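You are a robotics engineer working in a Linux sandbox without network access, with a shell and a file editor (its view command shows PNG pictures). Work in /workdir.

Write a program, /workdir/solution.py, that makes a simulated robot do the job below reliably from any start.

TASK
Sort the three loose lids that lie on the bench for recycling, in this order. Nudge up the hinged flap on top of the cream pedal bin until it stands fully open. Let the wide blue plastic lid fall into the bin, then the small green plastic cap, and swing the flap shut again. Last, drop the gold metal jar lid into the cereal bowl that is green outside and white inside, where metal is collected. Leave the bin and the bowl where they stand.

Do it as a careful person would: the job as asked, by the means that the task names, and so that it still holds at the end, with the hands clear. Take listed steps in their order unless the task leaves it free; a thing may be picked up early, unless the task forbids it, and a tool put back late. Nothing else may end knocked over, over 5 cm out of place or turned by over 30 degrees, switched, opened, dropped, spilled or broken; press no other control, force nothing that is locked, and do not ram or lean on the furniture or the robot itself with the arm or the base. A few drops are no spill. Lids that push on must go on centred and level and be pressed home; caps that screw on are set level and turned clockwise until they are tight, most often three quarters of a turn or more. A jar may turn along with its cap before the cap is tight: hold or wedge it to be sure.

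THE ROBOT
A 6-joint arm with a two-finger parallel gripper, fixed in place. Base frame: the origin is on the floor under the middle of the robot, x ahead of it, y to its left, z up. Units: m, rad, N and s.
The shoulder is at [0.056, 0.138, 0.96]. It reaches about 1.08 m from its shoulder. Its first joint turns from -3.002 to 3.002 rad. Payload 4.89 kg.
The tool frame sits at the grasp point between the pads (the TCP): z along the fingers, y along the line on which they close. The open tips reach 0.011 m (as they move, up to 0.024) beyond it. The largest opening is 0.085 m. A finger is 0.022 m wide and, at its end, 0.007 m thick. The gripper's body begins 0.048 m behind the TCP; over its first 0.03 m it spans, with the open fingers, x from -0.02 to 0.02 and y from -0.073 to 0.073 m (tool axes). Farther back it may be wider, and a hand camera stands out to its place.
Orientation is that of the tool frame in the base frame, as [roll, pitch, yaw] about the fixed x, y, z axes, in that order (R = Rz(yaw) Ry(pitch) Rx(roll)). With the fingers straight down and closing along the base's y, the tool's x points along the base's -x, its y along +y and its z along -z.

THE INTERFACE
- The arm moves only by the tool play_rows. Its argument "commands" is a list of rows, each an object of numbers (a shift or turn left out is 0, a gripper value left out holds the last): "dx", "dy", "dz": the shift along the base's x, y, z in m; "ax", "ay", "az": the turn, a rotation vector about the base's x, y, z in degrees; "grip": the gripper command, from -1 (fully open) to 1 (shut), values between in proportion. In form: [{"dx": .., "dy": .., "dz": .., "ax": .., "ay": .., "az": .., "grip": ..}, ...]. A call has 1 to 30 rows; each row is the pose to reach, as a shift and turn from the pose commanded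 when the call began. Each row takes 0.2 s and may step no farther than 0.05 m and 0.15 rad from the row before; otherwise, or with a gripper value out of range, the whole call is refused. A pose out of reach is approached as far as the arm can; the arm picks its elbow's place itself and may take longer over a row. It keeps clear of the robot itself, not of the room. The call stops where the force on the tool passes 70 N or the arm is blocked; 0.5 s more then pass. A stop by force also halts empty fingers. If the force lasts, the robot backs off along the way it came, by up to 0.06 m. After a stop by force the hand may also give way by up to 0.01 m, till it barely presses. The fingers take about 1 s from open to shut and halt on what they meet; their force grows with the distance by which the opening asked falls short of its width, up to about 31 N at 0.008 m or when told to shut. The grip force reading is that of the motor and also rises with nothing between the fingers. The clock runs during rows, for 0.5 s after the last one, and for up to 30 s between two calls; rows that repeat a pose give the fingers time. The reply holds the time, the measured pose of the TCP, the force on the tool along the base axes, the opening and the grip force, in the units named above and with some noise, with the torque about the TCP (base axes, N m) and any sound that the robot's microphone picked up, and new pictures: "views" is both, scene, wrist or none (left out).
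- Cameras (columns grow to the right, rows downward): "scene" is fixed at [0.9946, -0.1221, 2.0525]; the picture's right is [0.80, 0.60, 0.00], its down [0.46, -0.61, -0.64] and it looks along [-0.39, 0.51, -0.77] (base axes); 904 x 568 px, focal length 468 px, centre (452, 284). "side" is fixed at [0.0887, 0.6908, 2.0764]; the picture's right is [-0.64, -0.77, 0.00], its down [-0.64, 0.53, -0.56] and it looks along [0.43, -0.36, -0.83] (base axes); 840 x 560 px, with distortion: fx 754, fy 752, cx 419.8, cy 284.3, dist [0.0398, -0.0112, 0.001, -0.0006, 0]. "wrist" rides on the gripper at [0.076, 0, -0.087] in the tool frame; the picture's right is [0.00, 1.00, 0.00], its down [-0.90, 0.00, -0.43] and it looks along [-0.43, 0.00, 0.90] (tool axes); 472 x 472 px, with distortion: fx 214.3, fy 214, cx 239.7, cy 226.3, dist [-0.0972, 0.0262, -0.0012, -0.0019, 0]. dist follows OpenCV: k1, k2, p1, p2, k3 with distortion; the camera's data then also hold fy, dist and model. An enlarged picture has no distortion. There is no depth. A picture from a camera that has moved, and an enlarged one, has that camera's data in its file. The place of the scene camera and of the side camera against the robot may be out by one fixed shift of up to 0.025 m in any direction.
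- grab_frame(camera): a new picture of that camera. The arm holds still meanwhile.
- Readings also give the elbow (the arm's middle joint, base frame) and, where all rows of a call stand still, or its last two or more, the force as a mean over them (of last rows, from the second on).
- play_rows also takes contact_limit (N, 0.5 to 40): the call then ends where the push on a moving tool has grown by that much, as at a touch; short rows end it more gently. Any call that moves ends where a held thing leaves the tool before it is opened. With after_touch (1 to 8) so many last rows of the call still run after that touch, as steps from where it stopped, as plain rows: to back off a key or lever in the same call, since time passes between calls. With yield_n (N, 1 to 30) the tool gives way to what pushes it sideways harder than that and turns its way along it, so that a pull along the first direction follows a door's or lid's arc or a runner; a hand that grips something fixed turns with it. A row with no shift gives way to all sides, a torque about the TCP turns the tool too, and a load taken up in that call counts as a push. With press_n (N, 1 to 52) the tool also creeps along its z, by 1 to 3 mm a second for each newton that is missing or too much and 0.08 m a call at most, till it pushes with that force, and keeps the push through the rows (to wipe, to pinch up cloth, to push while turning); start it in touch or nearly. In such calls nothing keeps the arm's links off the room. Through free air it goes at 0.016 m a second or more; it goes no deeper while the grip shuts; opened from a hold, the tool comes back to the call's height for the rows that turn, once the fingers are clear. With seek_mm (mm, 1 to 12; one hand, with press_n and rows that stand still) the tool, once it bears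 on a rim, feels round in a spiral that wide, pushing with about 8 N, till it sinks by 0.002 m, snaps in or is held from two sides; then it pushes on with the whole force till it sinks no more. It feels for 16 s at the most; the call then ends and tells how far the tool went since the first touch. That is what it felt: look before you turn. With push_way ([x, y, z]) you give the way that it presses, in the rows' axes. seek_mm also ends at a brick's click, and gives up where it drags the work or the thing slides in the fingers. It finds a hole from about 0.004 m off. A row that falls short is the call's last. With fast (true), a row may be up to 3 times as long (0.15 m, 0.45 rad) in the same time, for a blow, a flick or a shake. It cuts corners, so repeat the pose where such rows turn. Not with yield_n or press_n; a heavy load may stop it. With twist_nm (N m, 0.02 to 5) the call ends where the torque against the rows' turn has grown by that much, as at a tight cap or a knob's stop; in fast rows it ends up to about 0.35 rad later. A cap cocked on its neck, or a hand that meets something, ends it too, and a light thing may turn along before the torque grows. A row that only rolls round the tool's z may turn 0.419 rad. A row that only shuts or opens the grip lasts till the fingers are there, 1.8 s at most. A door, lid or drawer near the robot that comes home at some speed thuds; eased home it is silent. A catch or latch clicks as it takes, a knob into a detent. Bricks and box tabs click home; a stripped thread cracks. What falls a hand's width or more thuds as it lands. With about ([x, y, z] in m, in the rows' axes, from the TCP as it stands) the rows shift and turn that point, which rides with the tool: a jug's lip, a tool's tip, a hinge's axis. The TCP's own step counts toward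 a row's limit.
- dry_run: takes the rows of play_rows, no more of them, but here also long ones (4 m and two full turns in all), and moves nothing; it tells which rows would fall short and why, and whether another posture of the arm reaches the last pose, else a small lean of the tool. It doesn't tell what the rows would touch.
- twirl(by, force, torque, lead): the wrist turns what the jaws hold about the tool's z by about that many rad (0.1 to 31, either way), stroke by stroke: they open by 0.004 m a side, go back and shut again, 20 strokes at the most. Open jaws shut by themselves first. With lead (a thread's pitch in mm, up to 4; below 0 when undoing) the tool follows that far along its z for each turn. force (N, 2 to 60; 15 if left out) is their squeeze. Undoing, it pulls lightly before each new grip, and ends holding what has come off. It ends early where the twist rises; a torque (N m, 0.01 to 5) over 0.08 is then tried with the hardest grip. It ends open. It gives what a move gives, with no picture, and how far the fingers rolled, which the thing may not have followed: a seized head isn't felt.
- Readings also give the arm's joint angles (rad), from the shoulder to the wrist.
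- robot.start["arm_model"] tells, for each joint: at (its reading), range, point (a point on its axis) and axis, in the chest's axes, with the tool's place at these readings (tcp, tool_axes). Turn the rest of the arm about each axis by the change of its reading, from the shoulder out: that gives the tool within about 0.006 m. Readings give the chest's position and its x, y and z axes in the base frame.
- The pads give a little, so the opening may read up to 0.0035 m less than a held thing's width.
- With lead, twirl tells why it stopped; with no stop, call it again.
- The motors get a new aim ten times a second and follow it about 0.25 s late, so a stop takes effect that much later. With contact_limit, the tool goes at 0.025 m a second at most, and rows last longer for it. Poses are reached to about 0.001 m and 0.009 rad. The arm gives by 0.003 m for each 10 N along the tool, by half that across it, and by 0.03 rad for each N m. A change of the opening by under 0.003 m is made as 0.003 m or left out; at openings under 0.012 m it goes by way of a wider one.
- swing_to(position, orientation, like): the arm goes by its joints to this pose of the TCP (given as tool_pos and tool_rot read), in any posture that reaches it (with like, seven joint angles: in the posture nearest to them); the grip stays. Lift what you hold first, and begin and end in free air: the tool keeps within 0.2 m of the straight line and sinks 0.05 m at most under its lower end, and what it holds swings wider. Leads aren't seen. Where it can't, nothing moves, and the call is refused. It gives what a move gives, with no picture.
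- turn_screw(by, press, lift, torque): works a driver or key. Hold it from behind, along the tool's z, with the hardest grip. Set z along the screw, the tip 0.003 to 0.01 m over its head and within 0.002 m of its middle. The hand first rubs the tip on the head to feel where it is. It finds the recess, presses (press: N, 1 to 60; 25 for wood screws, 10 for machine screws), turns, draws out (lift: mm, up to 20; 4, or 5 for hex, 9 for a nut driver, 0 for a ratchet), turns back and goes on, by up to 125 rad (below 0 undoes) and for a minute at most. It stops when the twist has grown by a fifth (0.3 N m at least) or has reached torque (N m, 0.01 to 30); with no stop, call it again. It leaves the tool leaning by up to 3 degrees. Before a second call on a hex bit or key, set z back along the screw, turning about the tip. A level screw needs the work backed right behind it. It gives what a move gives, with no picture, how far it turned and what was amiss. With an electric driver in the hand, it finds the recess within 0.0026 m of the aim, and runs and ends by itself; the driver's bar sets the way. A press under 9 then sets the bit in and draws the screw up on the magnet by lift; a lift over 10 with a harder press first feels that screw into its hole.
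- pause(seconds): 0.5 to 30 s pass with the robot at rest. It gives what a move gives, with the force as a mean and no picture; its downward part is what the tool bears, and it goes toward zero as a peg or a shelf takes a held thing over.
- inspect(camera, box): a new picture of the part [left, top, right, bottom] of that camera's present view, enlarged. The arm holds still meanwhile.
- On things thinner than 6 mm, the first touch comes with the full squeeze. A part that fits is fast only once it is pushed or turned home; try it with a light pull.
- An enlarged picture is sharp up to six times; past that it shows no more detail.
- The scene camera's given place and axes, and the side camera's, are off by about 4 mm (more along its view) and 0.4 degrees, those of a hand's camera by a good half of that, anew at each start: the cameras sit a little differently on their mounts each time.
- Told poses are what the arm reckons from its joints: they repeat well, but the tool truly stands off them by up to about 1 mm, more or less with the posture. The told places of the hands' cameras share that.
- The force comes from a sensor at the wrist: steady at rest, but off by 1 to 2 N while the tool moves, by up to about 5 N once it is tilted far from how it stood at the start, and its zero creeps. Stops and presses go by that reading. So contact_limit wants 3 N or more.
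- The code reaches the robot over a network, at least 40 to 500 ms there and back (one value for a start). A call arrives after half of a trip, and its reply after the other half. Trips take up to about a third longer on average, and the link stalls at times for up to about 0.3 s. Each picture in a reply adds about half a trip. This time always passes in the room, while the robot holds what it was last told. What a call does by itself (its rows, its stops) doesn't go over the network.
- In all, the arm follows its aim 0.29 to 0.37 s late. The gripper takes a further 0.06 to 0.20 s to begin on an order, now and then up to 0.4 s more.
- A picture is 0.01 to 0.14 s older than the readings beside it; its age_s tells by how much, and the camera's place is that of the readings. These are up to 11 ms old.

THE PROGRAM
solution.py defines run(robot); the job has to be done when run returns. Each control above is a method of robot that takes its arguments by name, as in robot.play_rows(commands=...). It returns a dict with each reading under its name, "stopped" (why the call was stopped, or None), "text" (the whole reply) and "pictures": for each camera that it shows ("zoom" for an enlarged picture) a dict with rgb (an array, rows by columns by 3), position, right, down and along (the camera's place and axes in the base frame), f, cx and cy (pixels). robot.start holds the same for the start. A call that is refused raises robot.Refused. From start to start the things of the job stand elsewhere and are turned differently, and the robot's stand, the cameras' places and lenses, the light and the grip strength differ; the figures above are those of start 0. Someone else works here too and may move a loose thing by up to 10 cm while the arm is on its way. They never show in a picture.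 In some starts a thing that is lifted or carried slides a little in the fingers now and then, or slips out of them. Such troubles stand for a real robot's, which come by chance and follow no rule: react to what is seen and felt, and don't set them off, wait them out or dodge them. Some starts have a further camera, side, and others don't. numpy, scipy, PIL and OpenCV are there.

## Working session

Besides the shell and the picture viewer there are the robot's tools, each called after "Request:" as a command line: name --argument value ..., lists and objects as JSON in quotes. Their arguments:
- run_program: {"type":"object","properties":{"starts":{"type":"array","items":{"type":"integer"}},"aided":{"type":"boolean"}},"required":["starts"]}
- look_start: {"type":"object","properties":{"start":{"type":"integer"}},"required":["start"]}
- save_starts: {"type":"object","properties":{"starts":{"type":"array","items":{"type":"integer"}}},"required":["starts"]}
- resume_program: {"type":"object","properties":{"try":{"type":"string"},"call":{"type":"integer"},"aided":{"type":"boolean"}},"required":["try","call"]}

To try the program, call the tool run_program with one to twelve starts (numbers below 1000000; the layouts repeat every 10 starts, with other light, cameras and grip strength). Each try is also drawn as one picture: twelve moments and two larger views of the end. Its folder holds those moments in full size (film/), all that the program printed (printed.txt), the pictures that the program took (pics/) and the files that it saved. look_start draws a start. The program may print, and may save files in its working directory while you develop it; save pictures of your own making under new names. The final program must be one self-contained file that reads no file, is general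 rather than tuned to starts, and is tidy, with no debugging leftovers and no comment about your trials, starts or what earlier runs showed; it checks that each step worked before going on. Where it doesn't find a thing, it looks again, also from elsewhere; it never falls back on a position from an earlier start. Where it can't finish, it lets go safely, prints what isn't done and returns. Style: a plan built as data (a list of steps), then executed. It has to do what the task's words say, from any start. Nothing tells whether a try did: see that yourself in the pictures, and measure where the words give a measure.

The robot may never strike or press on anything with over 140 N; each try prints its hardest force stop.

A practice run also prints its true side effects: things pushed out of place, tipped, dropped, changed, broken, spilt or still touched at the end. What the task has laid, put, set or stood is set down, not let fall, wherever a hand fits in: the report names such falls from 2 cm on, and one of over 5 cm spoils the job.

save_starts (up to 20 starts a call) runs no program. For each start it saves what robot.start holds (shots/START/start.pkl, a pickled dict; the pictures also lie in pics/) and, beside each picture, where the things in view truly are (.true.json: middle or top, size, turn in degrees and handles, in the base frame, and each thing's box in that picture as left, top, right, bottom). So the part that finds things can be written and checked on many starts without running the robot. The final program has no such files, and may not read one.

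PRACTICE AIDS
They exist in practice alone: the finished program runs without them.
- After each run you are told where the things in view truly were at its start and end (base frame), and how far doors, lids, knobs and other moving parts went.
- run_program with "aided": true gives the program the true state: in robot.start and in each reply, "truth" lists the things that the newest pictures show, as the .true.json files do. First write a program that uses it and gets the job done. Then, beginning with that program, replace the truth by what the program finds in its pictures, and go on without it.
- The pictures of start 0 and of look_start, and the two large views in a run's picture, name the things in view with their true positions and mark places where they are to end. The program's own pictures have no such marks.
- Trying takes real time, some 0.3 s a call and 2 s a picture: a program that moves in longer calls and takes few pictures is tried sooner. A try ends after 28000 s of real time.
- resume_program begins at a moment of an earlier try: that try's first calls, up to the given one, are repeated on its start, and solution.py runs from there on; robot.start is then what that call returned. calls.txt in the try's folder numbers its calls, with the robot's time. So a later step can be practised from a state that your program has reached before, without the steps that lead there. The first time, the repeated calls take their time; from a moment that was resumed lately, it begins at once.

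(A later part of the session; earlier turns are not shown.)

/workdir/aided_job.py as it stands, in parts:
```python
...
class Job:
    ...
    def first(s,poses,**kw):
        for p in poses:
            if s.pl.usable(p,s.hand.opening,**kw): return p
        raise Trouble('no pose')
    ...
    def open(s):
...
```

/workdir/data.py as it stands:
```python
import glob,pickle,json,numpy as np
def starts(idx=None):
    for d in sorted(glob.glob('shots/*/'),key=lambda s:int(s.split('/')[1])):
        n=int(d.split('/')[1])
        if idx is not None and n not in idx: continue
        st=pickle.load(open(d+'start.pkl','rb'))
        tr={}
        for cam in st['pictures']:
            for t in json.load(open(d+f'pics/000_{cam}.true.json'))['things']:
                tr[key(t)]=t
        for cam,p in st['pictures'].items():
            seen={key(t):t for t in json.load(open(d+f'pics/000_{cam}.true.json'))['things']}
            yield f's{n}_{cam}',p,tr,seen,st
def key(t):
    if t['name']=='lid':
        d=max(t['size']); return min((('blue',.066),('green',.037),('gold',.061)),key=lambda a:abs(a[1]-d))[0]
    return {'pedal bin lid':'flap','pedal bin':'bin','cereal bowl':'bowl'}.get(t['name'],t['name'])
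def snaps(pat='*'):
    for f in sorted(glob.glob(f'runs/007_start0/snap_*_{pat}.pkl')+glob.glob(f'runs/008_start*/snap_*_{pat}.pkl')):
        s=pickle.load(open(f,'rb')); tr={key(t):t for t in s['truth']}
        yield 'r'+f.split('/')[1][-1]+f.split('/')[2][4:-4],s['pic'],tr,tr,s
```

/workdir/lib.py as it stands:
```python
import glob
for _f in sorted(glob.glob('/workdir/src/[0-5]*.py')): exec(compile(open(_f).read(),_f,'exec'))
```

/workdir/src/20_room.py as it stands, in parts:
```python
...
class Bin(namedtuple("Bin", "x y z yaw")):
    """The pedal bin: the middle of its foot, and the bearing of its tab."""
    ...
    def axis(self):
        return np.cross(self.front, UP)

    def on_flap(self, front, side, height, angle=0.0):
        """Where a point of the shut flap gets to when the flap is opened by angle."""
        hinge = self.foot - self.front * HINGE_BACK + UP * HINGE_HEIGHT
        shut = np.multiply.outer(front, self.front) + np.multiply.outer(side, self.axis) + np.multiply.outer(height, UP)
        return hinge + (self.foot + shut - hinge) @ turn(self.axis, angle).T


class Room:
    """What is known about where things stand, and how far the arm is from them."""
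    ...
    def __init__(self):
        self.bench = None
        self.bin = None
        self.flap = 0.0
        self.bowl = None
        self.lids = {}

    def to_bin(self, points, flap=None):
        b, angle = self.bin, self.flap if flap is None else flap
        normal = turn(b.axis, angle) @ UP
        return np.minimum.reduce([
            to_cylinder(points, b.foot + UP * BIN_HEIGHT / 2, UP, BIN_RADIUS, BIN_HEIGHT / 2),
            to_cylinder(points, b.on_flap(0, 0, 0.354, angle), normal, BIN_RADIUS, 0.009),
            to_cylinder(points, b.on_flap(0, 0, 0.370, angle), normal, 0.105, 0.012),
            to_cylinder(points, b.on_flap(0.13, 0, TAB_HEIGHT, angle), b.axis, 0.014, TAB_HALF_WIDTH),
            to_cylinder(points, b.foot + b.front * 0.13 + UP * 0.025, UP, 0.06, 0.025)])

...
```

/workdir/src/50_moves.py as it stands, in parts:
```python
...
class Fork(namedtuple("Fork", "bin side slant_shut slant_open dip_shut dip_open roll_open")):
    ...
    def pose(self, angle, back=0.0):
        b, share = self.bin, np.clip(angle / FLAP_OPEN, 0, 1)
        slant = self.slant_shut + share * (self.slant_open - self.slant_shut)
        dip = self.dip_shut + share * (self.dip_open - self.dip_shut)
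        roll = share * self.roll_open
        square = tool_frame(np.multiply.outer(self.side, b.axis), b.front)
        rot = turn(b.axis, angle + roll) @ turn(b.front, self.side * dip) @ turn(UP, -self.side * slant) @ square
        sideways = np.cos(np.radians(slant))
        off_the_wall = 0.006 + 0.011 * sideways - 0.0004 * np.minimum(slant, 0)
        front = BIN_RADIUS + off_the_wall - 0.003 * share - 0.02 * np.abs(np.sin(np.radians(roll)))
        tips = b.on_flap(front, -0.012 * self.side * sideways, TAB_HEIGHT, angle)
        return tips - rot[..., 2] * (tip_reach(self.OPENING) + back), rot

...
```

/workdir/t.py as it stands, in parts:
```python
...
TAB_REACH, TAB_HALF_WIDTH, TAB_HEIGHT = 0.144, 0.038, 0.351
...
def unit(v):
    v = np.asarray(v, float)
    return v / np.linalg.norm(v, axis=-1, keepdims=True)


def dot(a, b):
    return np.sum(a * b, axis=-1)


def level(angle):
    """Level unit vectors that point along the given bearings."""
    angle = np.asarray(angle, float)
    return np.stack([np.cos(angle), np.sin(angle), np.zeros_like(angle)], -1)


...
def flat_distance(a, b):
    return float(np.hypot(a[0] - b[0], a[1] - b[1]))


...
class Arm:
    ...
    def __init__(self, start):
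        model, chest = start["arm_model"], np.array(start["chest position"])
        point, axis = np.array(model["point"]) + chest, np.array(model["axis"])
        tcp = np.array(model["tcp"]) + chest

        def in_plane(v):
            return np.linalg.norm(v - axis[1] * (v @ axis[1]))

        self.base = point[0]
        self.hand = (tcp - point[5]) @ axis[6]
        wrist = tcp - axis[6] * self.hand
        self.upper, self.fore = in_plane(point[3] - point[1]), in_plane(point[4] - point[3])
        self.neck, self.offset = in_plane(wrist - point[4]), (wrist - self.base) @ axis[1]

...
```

```bash
cd /workdir && cat > src/00_head.py <<'E'
"""Sorts three lids: two into the pedal bin, whose flap is opened and shut by its tab, and one into the bowl.

Things are found by fitting their known shapes to the pictures: roughly with the fixed cameras, then closely with
the hand camera just before each use. PLAN, at the end, lists the steps; each one checks its result.
"""

import itertools
import math
from collections import namedtuple
from contextlib import contextmanager
from functools import cached_property

import cv2
import numpy as np
from scipy.ndimage import median_filter
from scipy.spatial.transform import Rotation, Slerp

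UP = np.array([0.0, 0.0, 1.0])
FULL_OPENING, FINGER_HALF_WIDTH = 0.085, 0.011
HAND_CAMERA = np.array([0.076, 0.0, -0.087])

# Shapes of the things, in m and degrees; heights count from the bench top.
BIN_RADIUS, BIN_HEIGHT, FOOT_HEIGHT, BAND_HEIGHT = 0.123, 0.3465, 0.025, 0.0095
DOME_RING, DOME_ROUNDING = 0.09, 0.0325
HINGE_BACK, HINGE_HEIGHT, FLAP_OPEN = 0.126, 0.349, 94.0
Plate = namedtuple("Plate", "reach half_width height")
TAB, PEDAL = Plate(0.144, 0.039, 0.354), Plate(0.173, 0.046, 0.03)
BOWL_RADIUS, BOWL_HEIGHT, BOWL_FLOOR = 0.074, 0.068, 0.008
BOWL_WALL = ((0.073, 0.066), (0.069, 0.052), (0.063, 0.038), (0.054, 0.025), (0.042, 0.013))  # (radius, height)
Lid = namedtuple("Lid", "name colour diameter height")
BLUE_LID = Lid("blue lid", "blue", 0.066, 0.026)
GREEN_CAP = Lid("green cap", "green", 0.037, 0.018)
GOLD_LID = Lid("gold lid", "gold", 0.061, 0.014)
LIDS = (BLUE_LID, GREEN_CAP, GOLD_LID)


class Trouble(Exception):
    """A step did not go as planned; it may be tried again."""


E
cat > src/40_view.py <<'E'
# ---------------------------------------------------------------- pictures

class View:
    """A picture and its camera. Colours are scaled so that pale things read about 1 in any light."""

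    def __init__(self, picture, bench=None):
        self.bench = bench
        self.eye = np.array(picture["position"], float)
        self.axes = np.array([picture["right"], picture["down"], picture["along"]], float)
        self.focal = np.array([picture["f"], picture.get("fy", picture["f"])], float)
        self.middle = np.array([picture["cx"], picture["cy"]], float) - 0.5
        self.dist = np.array(picture.get("dist", np.zeros(5)), float)
        rgb = np.asarray(picture["rgb"], np.float32) + 8
        self.colours = rgb / float(np.percentile(rgb[..., 1], 75))
        self.size = np.array(rgb.shape[1::-1])
        self.blurred = {}

    def project(self, points):
        local = (points - self.eye) @ self.axes.T
        depth = np.maximum(local[..., 2], 1e-4)
        x, y = local[..., 0] / depth, local[..., 1] / depth
        k1, k2, p1, p2, k3 = self.dist
        r2 = np.minimum(x * x + y * y, 3.0)
        scale = 1 + r2 * (k1 + r2 * (k2 + r2 * k3)) + 2 * (p1 * y + p2 * x)
        return np.stack([x * scale + p2 * r2, y * scale + p1 * r2], -1) * self.focal + self.middle

    def on_level(self, pixel, z):
        """Where the pixel's line of sight meets the level z; far off if it doesn't point down."""
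        plane = np.reshape((pixel - self.middle) / self.focal, (1, 1, 2))
        ray = np.append(cv2.undistortPoints(plane, np.eye(3), self.dist), 1) @ self.axes
        return self.eye + ray * (z - self.eye[2]) / min(ray[2], -0.01)

    def shows(self, pixels):
        return np.all((pixels >= 0) & (pixels <= self.size - 1), -1)

    def smooth(self, blur):
        if blur not in self.blurred:
            self.blurred[blur] = cv2.GaussianBlur(self.colours, (0, 0), blur)
        return self.blurred[blur]

    def sample(self, image, pixels):
        """The image's values at an array of pixels."""
        flat = np.clip(pixels, -1, self.size).reshape(-1, 2).astype(np.float32)
        rows = np.pad(flat, ((0, -len(flat) % 256), (0, 0))).reshape(-1, 256, 2)
        values = cv2.remap(image, rows, None, cv2.INTER_LINEAR, borderMode=cv2.BORDER_REPLICATE)
        return values.reshape(rows.size // 2, -1)[:len(flat)].reshape(pixels.shape[:-1] + image.shape[2:])

    def at(self, points, image=None):
        return self.sample(self.smooth(0.7) if image is None else image, self.project(points))

    def beside(self, curve, reach, sides=(1, -1), image=None):
        """The values reach pixels to the left (1) and right (-1) of a curve; the same on all sides out of view."""
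        pixels = self.project(curve)
        left = unit(np.gradient(pixels, axis=-2) + 1e-9)[..., ::-1] * [reach, -reach]
        image, seen = self.smooth(0.7 * reach) if image is None else image, self.shows(pixels)[..., None]
        return [self.sample(image, (pixels + side * left) * seen) for side in sides]

    def edge(self, curve, reach):
        """How clearly the colour changes across a curve, from 0 to 1."""
        left, right = self.beside(curve, reach)
        return evidence(np.linalg.norm(left - right, axis=-1), 0.25)

    @cached_property
    def tints(self):
        """Maps of what is blue, green, gold or bare, each pixel held against the pale ground around it."""
        cell = 0.025 * self.focal[0] / max(self.eye[2] - self.bench, 0.2)
        coarse = cv2.resize(np.log(self.colours), None, fx=1 / cell, fy=1 / cell, interpolation=cv2.INTER_AREA)
        dark = coarse[..., 1] < -0.6
        coarse[dark] = np.median(coarse[~dark], axis=0)
        ground = cv2.resize(median_filter(coarse, size=(9, 9, 1), mode="mirror"), tuple(self.size))
        red, green, blue = np.moveaxis(np.log(self.smooth(0.7)) - ground, -1, 0)
        yellowish = green - blue
        greenish = green - red + 0.25 * yellowish
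        maps = {"blue": (blue - red > 0.4) & (yellowish < -0.15) & (greenish > 0.1),
                "green": (greenish > 0.22) & (green - red > 0.12) & (yellowish > -0.05),
                "gold": (yellowish > 0.38) & (abs(greenish) < 0.2) & (green > -1.2),
                "bare": (abs(yellowish) < 0.38) & (abs(greenish) < 0.12) & (green > -0.6),
                "greenness": np.maximum(np.minimum.reduce([greenish, yellowish + 0.3, green - red + 0.1]), 0)}
        pale = ground[..., 1] - ground[..., 2] < 0.9
        return {name: (values * pale).astype(np.float32) for name, values in maps.items()}


def evidence(contrast, half):
    """The mean of contrasts along the last axis, each counted from 0 to 1, so that no strong one rules."""
    contrast = np.maximum(contrast, 0)
    return np.mean(contrast / (contrast + half), -1)


def climb(score, guess, spread):
    """The best try near the guess and its score, from batches of random tries that close in on it."""
    random, best = np.random.default_rng(0), np.array(guess, float)
    middle, scatter = best, np.diag(np.square(spread))
    for _ in range(9):
        tries = np.vstack([best, random.multivariate_normal(middle, scatter, 120)])
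        scores = score(tries)
        leaders = tries[np.argsort(-scores)[:14]]
        best, middle = leaders[0], leaders.mean(0)
        scatter = 0.25 * scatter + 0.9 * np.cov(leaders.T)
    return best, float(scores.max())


def places_in_reach(step, levels):
    x, y, z = np.meshgrid(np.arange(-0.2, 1.2, step), np.arange(-1.1, 1.2, step), levels)
    return np.stack([x, y, z], -1)[abs(np.hypot(x, y) - 0.78) < 0.42]


def best_place(score, places, spread):
    """Scores all places roughly, closes in on the best few that lie apart and returns the winner and its score."""
    scores = np.concatenate([score(part, 3.0) for part in np.array_split(places, 1 + len(places) // 4000)])
    fits = []
    while len(fits) < 5 and scores.max() >= 0:
        place = places[np.argmax(scores)]
        scores[np.linalg.norm(places - place, axis=-1) < 0.06] = -1
        rough, _ = climb(lambda tries: score(tries, 3.0), place, spread)
        fits.append(climb(lambda tries: score(tries, 1.2), rough, np.divide(spread, 4)))
    return max(fits, key=lambda fit: fit[1])


def ring(centres, radius, height, bearings):
    return centres[..., None, :] + level(bearings) * radius + UP * height


def facing(view, centres):
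    """The camera's bearing and level distance from each centre."""
    offset = view.eye - centres
    return np.arctan2(offset[..., 1:2], offset[..., :1]), np.hypot(offset[..., :1], offset[..., 1:2])


E
cat > src/42_bin.py <<'E'
# ---------------------------------------------------------------- seeing the bin

def bin_score(view, feet, reach, shut):
    """How well a cream drum with a dark band and foot, and a dome or a dark mouth on top, matches at each place."""
    toward, distance = facing(view, feet)
    half = np.arccos(BIN_RADIUS / np.maximum(distance, BIN_RADIUS + 0.005))
    near, far = toward + half * np.linspace(-0.85, 0.85, 15), toward + np.linspace(1.5, 2 * np.pi - 1.5, 15)
    band, = view.beside(ring(feet, BIN_RADIUS, BIN_HEIGHT - BAND_HEIGHT / 2, near), reach, [0])
    cream, = view.beside(ring(feet, BIN_RADIUS, BIN_HEIGHT - BAND_HEIGHT, near), reach, [-1])
    wall, foot = view.beside(ring(feet, BIN_RADIUS - 0.001, FOOT_HEIGHT, near), reach)
    heights = UP * np.linspace(0.04, 0.31, 6)[:, None]
    sides = sum(view.edge(ring(feet, BIN_RADIUS - 0.001, 0, toward + way * half) + heights, reach) for way in (1, -1))
    skin = is_cream(view.at(ring(feet, BIN_RADIUS, 0.26, near[..., 1::3])))
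    if shut:
        cream = np.minimum(cream, *view.beside(ring(feet, BIN_RADIUS, BIN_HEIGHT, near), reach, [1]))
        core = ring(feet, DOME_RING, HINGE_HEIGHT - 0.001, far)
        outline = core + DOME_ROUNDING * unit(np.cross(level(far + np.pi / 2), view.eye - core))
        top = is_cream(view.at(ring(feet, 0.075, BIN_HEIGHT + DOME_ROUNDING, toward + np.arange(6))))
    else:
        outline, top = ring(feet, BIN_RADIUS, BIN_HEIGHT, far), mouth_darkness(view, feet)
    lines = (0.35 * evidence((cream - band)[..., 1], 0.2) + 0.15 * evidence((wall - foot)[..., 1], 0.2)
             + 0.125 * sides + 0.25 * view.edge(outline, reach))
    return lines * (0.4 * skin + 0.6 * top)


def is_cream(colours):
    """The share of colours that are cream, in whatever light."""
    red, green, blue = np.moveaxis(np.log(colours), -1, 0)
    return np.mean((green > -0.7) & (abs(red - green - 0.15) < 0.22) & (abs(blue - green + 0.7) < 0.8), -1)


def mouth_darkness(view, feet):
    return np.mean(view.at(ring(feet, 0.07, BIN_HEIGHT, np.arange(12) * np.pi / 6))[..., 0] < 0.45, -1)


def spot_bin(view, levels, shut):
    """The likeliest middle of the bin's foot, and its score."""
    places = places_in_reach(0.014, levels)
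    return best_place(lambda feet, reach: bin_score(view, feet, reach, shut), places, [0.02] * 3)


def plate_score(view, plate, place, margin):
    """How well a dark plate that juts out of the bin stands out; place(front, side, height) gives its points."""
    rim = np.array([(plate.reach, side * plate.half_width, 1, 0) for side in np.linspace(-0.8, 0.8, 7)]
                   + [(plate.reach - back, way * plate.half_width, 0, way)
                      for back in (0.008, 0.016, 0.024) for way in (1, -1)])
    edge, outward, height = rim[:, :2], rim[:, 2:] * margin, np.full(len(rim), plate.height)
    inner = view.at(place(*(edge - outward).T, height))
    outer = [view.at(place(*(edge + outward).T, height + lift)) for lift in (-0.0045, 0, 0.0045)]
    return evidence(np.concatenate([np.log(colours / inner)[..., 0] for colours in outer], -1), 0.5)


def spot_front(view, foot, shut):
    """The bin at this place, turned so that its pedal and tab match best, and their score."""
    def score(bin_):
        tab = plate_score(view, TAB, bin_.on_flap, 0.003) if shut else 0
        return tab + plate_score(view, PEDAL, bin_.on_flap, 0.005)

    bin_ = max((Bin(*foot, yaw) for yaw in np.radians(np.arange(360))), key=score)
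    return bin_, score(bin_)


def spot_shut_tab(view, bin_):
    """The shift of the bin, to its front and up, that matches its tab as seen from the side, and the score."""
    ways = np.array([bin_.front, UP, bin_.axis])
    best, score = climb(
        lambda shifts: plate_score(view, TAB, lambda *at: bin_.on_flap(*at) + (shifts @ ways)[:, None], 0.002),
        np.zeros(3), [0.005, 0.005, 0.003])
    return best[:2] @ ways[:2], score


def spot_open_tab(view, bin_):
    """The angle at which the raised flap's tab matches best, and its score."""
    angles = np.arange(70, 100, 0.15)
    scores = [plate_score(view, TAB, lambda *at: bin_.on_flap(*at, angle), 0.002) for angle in angles]
    return angles[np.argmax(scores)], max(scores)


E
cat > src/44_lids.py <<'E'
# ---------------------------------------------------------------- seeing the bowl and the lids

def bowl_score(view, feet, reach):
    """How well a round rim, green on its outside and pale within, matches at each place."""
    toward, _ = facing(view, feet)
    near, greenness = toward + np.linspace(-1.3, 1.3, 13), view.tints["greenness"]
    inner, outer = view.beside(ring(feet, BOWL_RADIUS - 0.001, BOWL_HEIGHT, near), reach, image=greenness)
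    wall = view.at(ring(feet, BOWL_RADIUS - 0.001, BOWL_HEIGHT - 0.012, near[..., 2:-2]), greenness)
    rim = view.edge(ring(feet, BOWL_RADIUS, BOWL_HEIGHT, toward + np.linspace(0, 2 * np.pi, 25)), reach)
    hollow = ring(feet, 0.05, BOWL_HEIGHT, toward + np.arange(6))
    pale = np.mean((view.at(hollow)[..., 0] > 0.4) & (view.at(hollow, greenness) < 0.12), -1)
    return (0.35 * evidence(outer - inner, 0.1) + 0.25 * evidence(wall, 0.1) + 0.4 * rim) * pale


def spot_bowl(view):
    """The likeliest middle of the bowl's foot, and its score."""
    places = places_in_reach(0.008, view.bench)
    return best_place(lambda feet, reach: bowl_score(view, feet, reach), places, [0.01, 0.01, 0])


class Sighting(namedtuple("Sighting", "lid centre axis score")):
    """A lid as seen: lying flat, with its axis up, or standing on its edge."""

    @property
    def on_edge(self):
        return self.axis[2] == 0


def lid_outline(view, lid, centres, axes):
    """The lid's silhouette: half of each rim, and the two sides between them."""
    sight = view.eye - centres
    axes = axes * np.where(dot(axes, sight) < 0, -1, 1)[..., None]
    across = unit(np.cross(axes, sight) + 1e-9)
    angles = np.radians([0, 0, *range(15, 180, 15), 180, 180, *range(195, 360, 15)])[:, None]
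    ends = np.array([-0.5, 0.5] + [1] * 11 + [0.5, -0.5] + [-1] * 11)[:, None] * lid.height / 2
    rim = np.cos(angles) * across[..., None, :] + np.sin(angles) * np.cross(axes, across)[..., None, :]
    return centres[..., None, :] + rim * lid.diameter / 2 + ends * axes[..., None, :]


def lid_score(view, lid, centres, axes, reach):
    """How well a clear outline, with the lid's colour within and bare ground around, matches each pose."""
    outline = lid_outline(view, lid, centres, axes)
    middle, pixels = view.project(centres[..., None, :]), view.project(outline)

    def share(tint, *scales):
        return np.mean([view.sample(view.tints[tint], middle + (pixels - middle) * s).mean(-1) for s in scales], 0)

    filled = np.sqrt(share(lid.colour, 0.5, 0.85)) * (1 - share(lid.colour, 1.3))
    return view.edge(outline, reach) * filled * (0.5 + 0.5 * share("bare", 1.3, 1.5))


def fit_lid(view, lid, pixel, ground, on_edge):
    z = ground + (lid.diameter if on_edge else lid.height) / 2

    def pose(tries):
        return tries * [1, 1, 0] + UP * z, level(tries[..., 2]) if on_edge else UP

    guess = view.on_level(pixel, z)
    reach = max(1.2, 0.002 * view.focal[0] / np.linalg.norm(guess - view.eye))
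    best, score = climb(lambda tries: lid_score(view, lid, *pose(tries), reach),
                        guess * [1, 1, 0], [0.1 * lid.diameter, 0.1 * lid.diameter, 1.0])
    return Sighting(lid, *pose(best), score - 0.04 * on_edge)


def spot_lid(view, lid, room):
    """A sighting for each patch of the lid's colour and about its size, the best first."""
    mask = cv2.morphologyEx(view.tints[lid.colour].astype(np.uint8), cv2.MORPH_CLOSE, np.ones((3, 3), np.uint8))
    sightings = []
    for patch in cv2.findContours(mask, cv2.RETR_EXTERNAL, cv2.CHAIN_APPROX_SIMPLE)[0]:
        pixel = (patch.min((0, 1)) + patch.max((0, 1))) / 2
        place = view.on_level(pixel, room.bench + lid.height / 2)
        expected = cv2.contourArea(view.project(lid_outline(view, lid, place, UP)).astype(np.float32))
        fits_in_size = 0.15 * expected < cv2.contourArea(cv2.convexHull(patch)) < 1.5 * expected
        if fits_in_size and 0.35 < math.hypot(*place[:2]) < 1.25:
            fits = [fit_lid(view, lid, pixel, room.ground(place), on_edge) for on_edge in (False, True)]
            sightings.append(max(fits, key=lambda fit: fit.score))
    return sorted(sightings, key=lambda sighting: -sighting.score)


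E
python3 - <<'E'
s=open('/workdir/src/20_room.py').read()
s=s.replace("TAB_HEIGHT, angle), b.axis, 0.014, TAB_HALF_WIDTH)","TAB.height, angle), b.axis, 0.014, TAB.half_width)")
s=s.replace("""        self.lids = {}

""","""        self.lids = {}

    def in_bowl(self, point):
        return self.bowl is not None and flat_distance(point, self.bowl) < 0.045

    def ground(self, point):
        return self.bench + BOWL_FLOOR * self.in_bowl(point)

""")
open('/workdir/src/20_room.py','w').write(s)
s=open('/workdir/src/50_moves.py').read()
s=s.replace("TAB_HEIGHT","TAB.height")
open('/workdir/src/50_moves.py','w').write(s)
E
cat > tp.py <<'E'
from data import *
from lib import *
import time,sys
what=sys.argv[1]
src=starts(eval(sys.argv[3])) if sys.argv[2]=='s' else snaps(sys.argv[3])
for n,p,tr,seen,s in src:
    if sys.argv[2]=='s' and 'wrist' in n: continue
    v=View(p,.9); t=time.time(); out=''; room=Room(); room.bench=.9
    if what=='bowl':
        f,sc=spot_bowl(v); c=np.array(tr['bowl']['centre']) if 'bowl' in tr else np.zeros(3)
        out='%s %.2f'%((1000*(f-c)[:2]).round(),sc)
        pl=places_in_reach(.008,.9); pl=pl[np.linalg.norm((pl-c)[:,:2],axis=1)>.08]
        f,sc=best_place(lambda feet, reach: bowl_score(v, feet, reach)*(np.linalg.norm((feet-c)[:,:2],axis=1)>.06), pl, [0.01, 0.01, 0]); out+=' W%.2f@%s'%(sc,v.project(f+UP*.06).round())
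    if what=='bin':
        c=np.array(s['bin'][:3]) if 'bin' in s else np.array(tr['bin']['centre'][:2]+[.9])
        for shut in (True,False):
            f,sc=spot_bin(v,np.arange(.72,1.01,.06),shut); out+=' | %s %.2f'%((1000*(f-c)).round(),sc)
            if 'bin' in s and sc>.45: b,ys=spot_front(v,f,shut); out+=' yaw %.1f %.2f'%(np.degrees((b.yaw-s['bin'][3]+np.pi)%(2*np.pi)-np.pi),ys)
    if what=='lid':
        if 'bowl' in tr: room.bowl=np.array(tr['bowl']['centre'][:2]+[.9])
        for lid in LIDS:
            if len(sys.argv)>4 and lid.colour not in sys.argv[4]: continue
            fs=spot_lid(v,lid,room); c=np.array(tr[lid.colour]['centre']) if lid.colour in tr else None
            right=[f for f in fs if c is not None and flat_distance(f.centre,c)<.05]; wrong=[f for f in fs if not any(f is r for r in right)]
            out+=' | '+lid.colour[:2]
            if right: f=right[0]; out+=' %.0f,%.0f %.2f%s'%(*(1000*(f.centre-c)[:2]),f.score,'E'*int(f.on_edge))
            else: out+=' MISS' if lid.colour in seen else ' -'
            for f in wrong[:2]:
                if f.score>.25: out+=' W%.2f%s@%d,%d'%(f.score,'E'*int(f.on_edge),*v.project(f.centre))
    print(n,out,'%.1fs'%(time.time()-t))
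E
python3 tp.py bowl s 'range(6)'; python3 tp.py bowl r binA_wrist;  python3 tp.py bowl r 'bowl_done_wrist'; python3 tp.py bin r binA_wrist; python3 tp.py bin r binAopen_wrist; python3 tp.py lid r bowl_done_wrist gold
```

```text
s0_scene [-8.  6.] 0.55 W0.26@[432. 274.] 0.9s
s0_side [ 16. -10.] 0.57 W0.33@[656. 109.] 0.8s
s1_scene [-9. -1.] 0.59 W0.26@[452. 274.] 0.8s
s1_side [-12.  -7.] 0.53 W0.32@[ 50. 299.] 0.8s
s2_scene [-7.  4.] 0.55 W0.25@[594. 342.] 0.8s
s2_side [-156. -825.] 0.33 W0.33@[755. 127.] 0.8s
s3_scene [  3. -14.] 0.59 W0.33@[ 54. 359.] 0.8s
s3_side [-4. 15.] 0.62 W0.33@[413. 269.] 0.8s
s4_scene [-9.  8.] 0.59 W0.26@[508. 286.] 0.8s
s4_side [ 4. 22.] 0.62 W0.30@[433. 277.] 0.8s
s5_scene [-6. 17.] 0.62 W0.33@[435. 250.] 0.8s
s5_side [ 8. 16.] 0.63 W0.30@[377. 331.] 0.8s
r0_01_binA_wrist [ 4. -3.] 0.62 W0.25@[ 53. 202.] 0.8s
r1_01_binA_wrist [ 3. -2.] 0.54 W0.26@[191. 234.] 0.8s
r2_01_binA_wrist [5. 3.] 0.49 W0.25@[ 42. 198.] 0.8s
r3_01_binA_wrist [3. 6.] 0.53 W0.25@[ 33. 191.] 0.7s
r4_01_binA_wrist [-3.  3.] 0.41 W0.22@[ 65. 210.] 0.7s
r5_01_binA_wrist [ 6. -0.] 0.59 W0.23@[165. 224.] 0.8s
r6_01_binA_wrist [0. 0.] 0.63 W0.31@[ 48. 209.] 0.8s
r7_01_binA_wrist [6. 2.] 0.62 W0.30@[ 45. 200.] 0.8s
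r8_01_binA_wrist [-3.  4.] 0.56 W0.25@[169. 207.] 0.8s
r9_01_binA_wrist [ 3. -1.] 0.59 W0.25@[165. 221.] 0.8s
r0_27_bowl_done_wrist [ 3. -2.] 0.54 W0.22@[338. 193.] 0.8s
r1_27_bowl_done_wrist [1. 0.] 0.44 W0.20@[344. 227.] 0.8s
r2_40_bowl_done_wrist [3. 1.] 0.49 W0.20@[289. 237.] 0.8s
r3_27_bowl_done_wrist [1. 3.] 0.49 W0.20@[320. 227.] 0.8s
r4_27_bowl_done_wrist [-3. -0.] 0.39 W0.22@[409. 209.] 0.8s
r5_27_bowl_done_wrist [ 7. -2.] 0.37 W0.19@[256. 252.] 0.8s
r7_27_bowl_done_wrist [-1.  0.] 0.54 W0.19@[ 62. 231.] 0.8s
r8_33_bowl_done_wrist [ 6. -0.] 0.53 W0.19@[282. 210.] 0.8s
r9_27_bowl_done_wrist [-2. -1.] 0.53 W0.19@[289. 226.] 0.8s
r0_01_binA_wrist  | [ 4. -1. -2.] 0.66 yaw -1.0 0.87 | [ 4. -2. -0.] 0.22 2.4s
r1_01_binA_wrist  | [1. 1. 1.] 0.62 yaw -1.0 0.46 | [-0.  1.  3.] 0.20 2.3s
r2_01_binA_wrist  | [ 2. -0.  2.] 0.62 yaw -1.0 0.79 | [ 2. -1.  1.] 0.20 2.3s
r3_01_binA_wrist  | [-1.  3.  1.] 0.60 yaw -1.0 0.57 | [-2.  3.  2.] 0.20 2.4s
r4_01_binA_wrist  | [-3. -2. -2.] 0.61 yaw -1.0 0.88 | [-4. -4.  3.] 0.20 2.4s
r5_01_binA_wrist  | [ 8.  1. -4.] 0.65 yaw -0.8 0.64 | [ 464.  265. -129.] 0.19 2.4s
r6_01_binA_wrist  | [-5.  3.  3.] 0.62 yaw 0.8 1.03 | [-6.  3.  4.] 0.21 2.4s
r7_01_binA_wrist  | [-2. -1.  6.] 0.67 yaw -1.0 0.76 | [-2. -2.  6.] 0.22 2.4s
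r8_01_binA_wrist  | [ 4.  3. -2.] 0.64 yaw -0.0 0.91 | [3. 1. 1.] 0.22 2.4s
r9_01_binA_wrist  | [-2. -3.  3.] 0.66 yaw -1.0 0.77 | [-3. -4.  6.] 0.22 2.4s
r0_06_binAopen_wrist  | [ 177. -206. -145.] 0.24 | [ 5.  1. -6.] 0.67 yaw -1.0 0.53 2.3s
r1_06_binAopen_wrist  | [ 100. -501.   -7.] 0.24 | [0. 0. 2.] 0.64 yaw -1.0 0.25 2.2s
r2_06_binAopen_wrist  | [561. -46. -18.] 0.21 | [ 4.  2. -3.] 0.62 yaw -1.0 0.47 2.2s
r3_06_binAopen_wrist  | [ 411. -381.  -18.] 0.24 | [ 1.  4. -3.] 0.63 yaw -1.0 0.27 2.2s
r4_06_binAopen_wrist  | [559. -88. -36.] 0.20 | [-2. -2. -4.] 0.60 yaw -1.0 0.57 2.2s
r5_06_binAopen_wrist  | [ 280. -148. -264.] 0.24 | [ 9.  0. -5.] 0.68 yaw -0.8 0.34 2.2s
r6_06_binAopen_wrist  | [  83. -315.  -78.] 0.22 | [-5.  4.  2.] 0.67 yaw 1.8 0.56 2.2s
r7_06_binAopen_wrist  | [ 176. -204. -156.] 0.23 | [-1. -0.  3.] 0.67 yaw -1.0 0.43 2.2s
r8_06_binAopen_wrist  | [ 210. -183. -133.] 0.24 | [ 5.  4. -4.] 0.66 yaw -0.0 0.48 2.3s
r9_06_binAopen_wrist  | [ 163. -205. -131.] 0.24 | [-2. -2.  0.] 0.67 yaw 0.0 0.47 2.2s
r0_27_bowl_done_wrist  | go 3,-1 0.52 0.0s
r1_27_bowl_done_wrist  | go 2,0 0.57 0.1s
r2_40_bowl_done_wrist  | go 2,0 0.50 0.0s
r3_27_bowl_done_wrist  | go 1,3 0.51 0.0s
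r4_27_bowl_done_wrist  | go -3,-1 0.49 0.0s
r5_27_bowl_done_wrist  | go 4,-3 0.50 0.0s
r7_27_bowl_done_wrist  | go -1,1 0.53 0.0s
r8_33_bowl_done_wrist  | go 1,-2 0.42 0.0s
r9_27_bowl_done_wrist  | go -3,-1 0.58 0.0s
```

```bash
cd /workdir && ls && wc -l src/*.py && cat src/00_head.py src/10_geometry.py
```

```text
aided_job.py
data.py
dl.py
kin0.py
lib.py
lib0.py
m.py
meas.py
mont.py
pics
plot.py
runs
shots
snapm.py
solution.py
src
start0
t.py
tb.py
tb2.py
tl.py
tools_show.py
tp.py
tw.py
v
   40 src/00_head.py
  143 src/10_geometry.py
  137 src/20_room.py
   63 src/30_hand.py
  128 src/40_view.py
   78 src/42_bin.py
   79 src/44_lids.py
   49 src/50_moves.py
  717 total
"""Sorts three lids: two into the pedal bin, whose flap is opened and shut by its tab, and one into the bowl.

Things are found by fitting their known shapes to the pictures: roughly with the fixed cameras, then closely with
the hand camera just before each use. PLAN, at the end, lists the steps; each one checks its result.
"""

import itertools
import math
from collections import namedtuple
from contextlib import contextmanager
from functools import cached_property

import cv2
import numpy as np
from scipy.ndimage import median_filter
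from scipy.spatial.transform import Rotation, Slerp

UP = np.array([0.0, 0.0, 1.0])
FULL_OPENING, FINGER_HALF_WIDTH = 0.085, 0.011
HAND_CAMERA = np.array([0.076, 0.0, -0.087])

# Shapes of the things, in m and degrees; heights count from the bench top.
BIN_RADIUS, BIN_HEIGHT, FOOT_HEIGHT, BAND_HEIGHT = 0.123, 0.3465, 0.025, 0.0095
DOME_RING, DOME_ROUNDING = 0.09, 0.0325
HINGE_BACK, HINGE_HEIGHT, FLAP_OPEN = 0.126, 0.349, 94.0
Plate = namedtuple("Plate", "reach half_width height")
TAB, PEDAL = Plate(0.144, 0.039, 0.354), Plate(0.173, 0.046, 0.03)
BOWL_RADIUS, BOWL_HEIGHT, BOWL_FLOOR = 0.074, 0.068, 0.008
BOWL_WALL = ((0.073, 0.066), (0.069, 0.052), (0.063, 0.038), (0.054, 0.025), (0.042, 0.013))  # (radius, height)
Lid = namedtuple("Lid", "name colour diameter height")
BLUE_LID = Lid("blue lid", "blue", 0.066, 0.026)
GREEN_CAP = Lid("green cap", "green", 0.037, 0.018)
GOLD_LID = Lid("gold lid", "gold", 0.061, 0.014)
LIDS = (BLUE_LID, GREEN_CAP, GOLD_LID)


class Trouble(Exception):
    """A step did not go as planned; it may be tried again."""


# ---------------------------------------------------------------- geometry

def unit(v):
    v = np.asarray(v, float)
    return v / np.linalg.norm(v, axis=-1, keepdims=True)


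def dot(a, b):
    return np.sum(a * b, axis=-1)


def level(angle):
    """Level unit vectors that point along the given bearings."""
    angle = np.asarray(angle, float)
    return np.stack([np.cos(angle), np.sin(angle), np.zeros_like(angle)], -1)


def bearing(v):
    return math.atan2(v[1], v[0])


def flat_distance(a, b):
    return float(np.hypot(a[0] - b[0], a[1] - b[1]))


def turn(axis, degrees):
    return Rotation.from_rotvec(np.multiply.outer(degrees, unit(axis)), degrees=True).as_matrix()


def tool_frame(z, x):
    """Tool axes as columns, with the fingers along z and the hand camera toward x."""
    z = unit(z)
    x = unit(x - z * dot(x, z)[..., None])
    return np.stack([x, np.cross(z, x), z], -1)


def leaning(outward, lean, roll=0.0):
    """Fingers down, leant outward and rolled from having the camera on the robot's side."""
    z = -UP * math.cos(math.radians(lean)) + outward * math.sin(math.radians(lean))
    return turn(z, roll) @ tool_frame(z, -outward - UP)


def to_cylinder(points, centre, axis, radius, half_length):
    """Signed distance of points from a solid cylinder."""
    offset = points - centre
    along = offset @ axis
    radial = np.sqrt(np.maximum(dot(offset, offset) - along ** 2, 0)) - radius
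    axial = np.abs(along) - half_length
    outside = np.hypot(np.maximum(radial, 0), np.maximum(axial, 0))
    return outside + np.minimum(np.maximum(radial, axial), 0)


def tip_reach(opening):
    """How far the finger tips stand beyond the TCP; they swing forward as they shut."""
    return math.sqrt(0.057 ** 2 - (opening / 2 - 0.005) ** 2) - 0.0322


class Arm:
    """Closed-form kinematics for the posture that the arm starts in, and its bulk as balls."""

    # Joint ranges that stay off the robot's own body and away from singular postures.
    LOW = np.array([-1.6, -0.72, 0.30, 0.0, 0.25, -3.0])
    HIGH = np.array([1.5, 1.60, 2.65, 4.6, 2.62, 3.0])
    # Turned to the left, the elbow cannot lean far back, for the robot's mast: (first joints, least second joints).
    MAST = ((0.3, 0.5, 0.65, 0.9, 1.5), (-0.72, -0.42, -0.30, -0.24, -0.19))
    FINGER_BALLS = 8

    def __init__(self, start):
        model, chest = start["arm_model"], np.array(start["chest position"])
        point, axis = np.array(model["point"]) + chest, np.array(model["axis"])
        tcp = np.array(model["tcp"]) + chest

        def in_plane(v):
            return np.linalg.norm(v - axis[1] * (v @ axis[1]))

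        self.base = point[0]
        self.hand = (tcp - point[5]) @ axis[6]
        wrist = tcp - axis[6] * self.hand
        self.upper, self.fore = in_plane(point[3] - point[1]), in_plane(point[4] - point[3])
        self.neck, self.offset = in_plane(wrist - point[4]), (wrist - self.base) @ axis[1]

    def outward(self, point):
        """The level direction in which the arm stretches to reach the point."""
        span = max(flat_distance(point, self.base), 2 * self.offset)
        return level(bearing(point - self.base) - math.asin(self.offset / span))

    def joints(self, pos, rot):
        """Joint angles for TCP poses; one out of reach gets a straight elbow."""
        z, x = rot[..., 2], rot[..., 0]
        wrist = pos - z * self.hand - self.base
        span = np.maximum(np.hypot(wrist[..., 0], wrist[..., 1]), self.offset)
        pan = np.arctan2(wrist[..., 1], wrist[..., 0]) - np.arcsin(self.offset / span)
        out, left = level(pan), level(pan + np.pi / 2)
        neck = unit(np.cross(left, z) + 1e-9)
        end = wrist + neck * self.neck
        far, high = dot(end, out), end[..., 2]
        cosine = (far ** 2 + high ** 2 - self.upper ** 2 - self.fore ** 2) / (2 * self.upper * self.fore)
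        elbow = np.arccos(np.clip(cosine, -1, 1))
        lift = np.arctan2(far, high) - np.arctan2(self.fore * np.sin(elbow), self.upper + self.fore * np.cos(elbow))
        pitch = lift + elbow + np.arctan2(-neck[..., 2], -dot(neck, out))
        yaw = np.arccos(np.clip(dot(z, left), -1, 1))
        roll = np.arctan2(dot(np.cross(neck, x), z), dot(neck, x))
        return np.stack([pan, lift, elbow, pitch, yaw, roll], -1)

    def chain(self, q):
        """The arm's sideways axis, elbow, forearm end and wrist, and the TCP's place and axes."""
        out, left = level(q[..., 0]), level(q[..., 0] + np.pi / 2)
        lift, elbow, pitch, yaw, roll = (q[..., i, None] for i in range(1, 6))
        bend = self.base + self.upper * (out * np.sin(lift) + UP * np.cos(lift))
        end = bend + self.fore * (out * np.sin(lift + elbow) + UP * np.cos(lift + elbow))
        neck = -out * np.cos(pitch - lift - elbow) - UP * np.sin(pitch - lift - elbow)
        wrist = end + left * self.offset - neck * self.neck
        z = left * np.cos(yaw) + np.cross(neck, left) * np.sin(yaw)
        x = neck * np.cos(roll) + np.cross(z, neck) * np.sin(roll)
        return left, bend, end, wrist, wrist + z * self.hand, np.stack([x, np.cross(z, x), z], -1)

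    def pose(self, q):
        return self.chain(q)[-2:]

    def excess(self, q, spare=0.0):
        """By how much the joints leave their usable ranges, narrowed by spare."""
        at_mast = np.maximum(np.interp(q[..., 0], *self.MAST) + spare - q[..., 1], 0)
        return at_mast + np.sum(np.maximum(self.LOW + spare - q, 0) + np.maximum(q + spare - self.HIGH, 0), -1)

    def balls(self, q, opening):
        """Centres and radii of balls that cover the fingers, the hand and the links, in that order."""
        left, bend, end, wrist, pos, rot = self.chain(q)
        tip, half = tip_reach(opening), opening / 2
        finger = [(half + 0.003, tip - 0.009, 0.011), (half + 0.005, tip - 0.028, 0.013),
                  (half + 0.014, tip - 0.050, 0.019), (0.030 + half / 2, -0.072, 0.024)]
        hand = np.array([(0, side * y, z, r) for y, z, r in finger for side in (-1, 1)] + [
            (0, 0, -0.085, 0.036), (0, 0, -0.120, 0.044), (0, 0, -0.160, 0.044), (0, 0, -0.200, 0.046),
            (0, 0, -0.260, 0.054), (0.083, 0, -0.101, 0.025), (0.056, 0, -0.116, 0.014), (-0.050, 0, -0.115, 0.030)])
        side = left * self.offset
        links = [(wrist, 0.05), ((wrist + end + side) / 2, 0.046), (end + side, 0.056), (end + side / 2, 0.046),
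                 (end - side / 6, 0.056), (bend + side * 1.1, 0.078), (bend + side * 0.3, 0.07),
                 (bend * 0.75 + self.base * 0.25 + side, 0.06)]
        links += [(bend + (end - bend) * t, 0.055) for t in (0.15, 0.32, 0.49, 0.66, 0.83)]
        centres = np.concatenate([pos[..., None, :] + hand[:, :3] @ np.swapaxes(rot, -1, -2),
                                  np.stack([centre for centre, _ in links], -2)], -2)
        return centres, np.concatenate([hand[:, 3], [radius for _, radius in links]])
```

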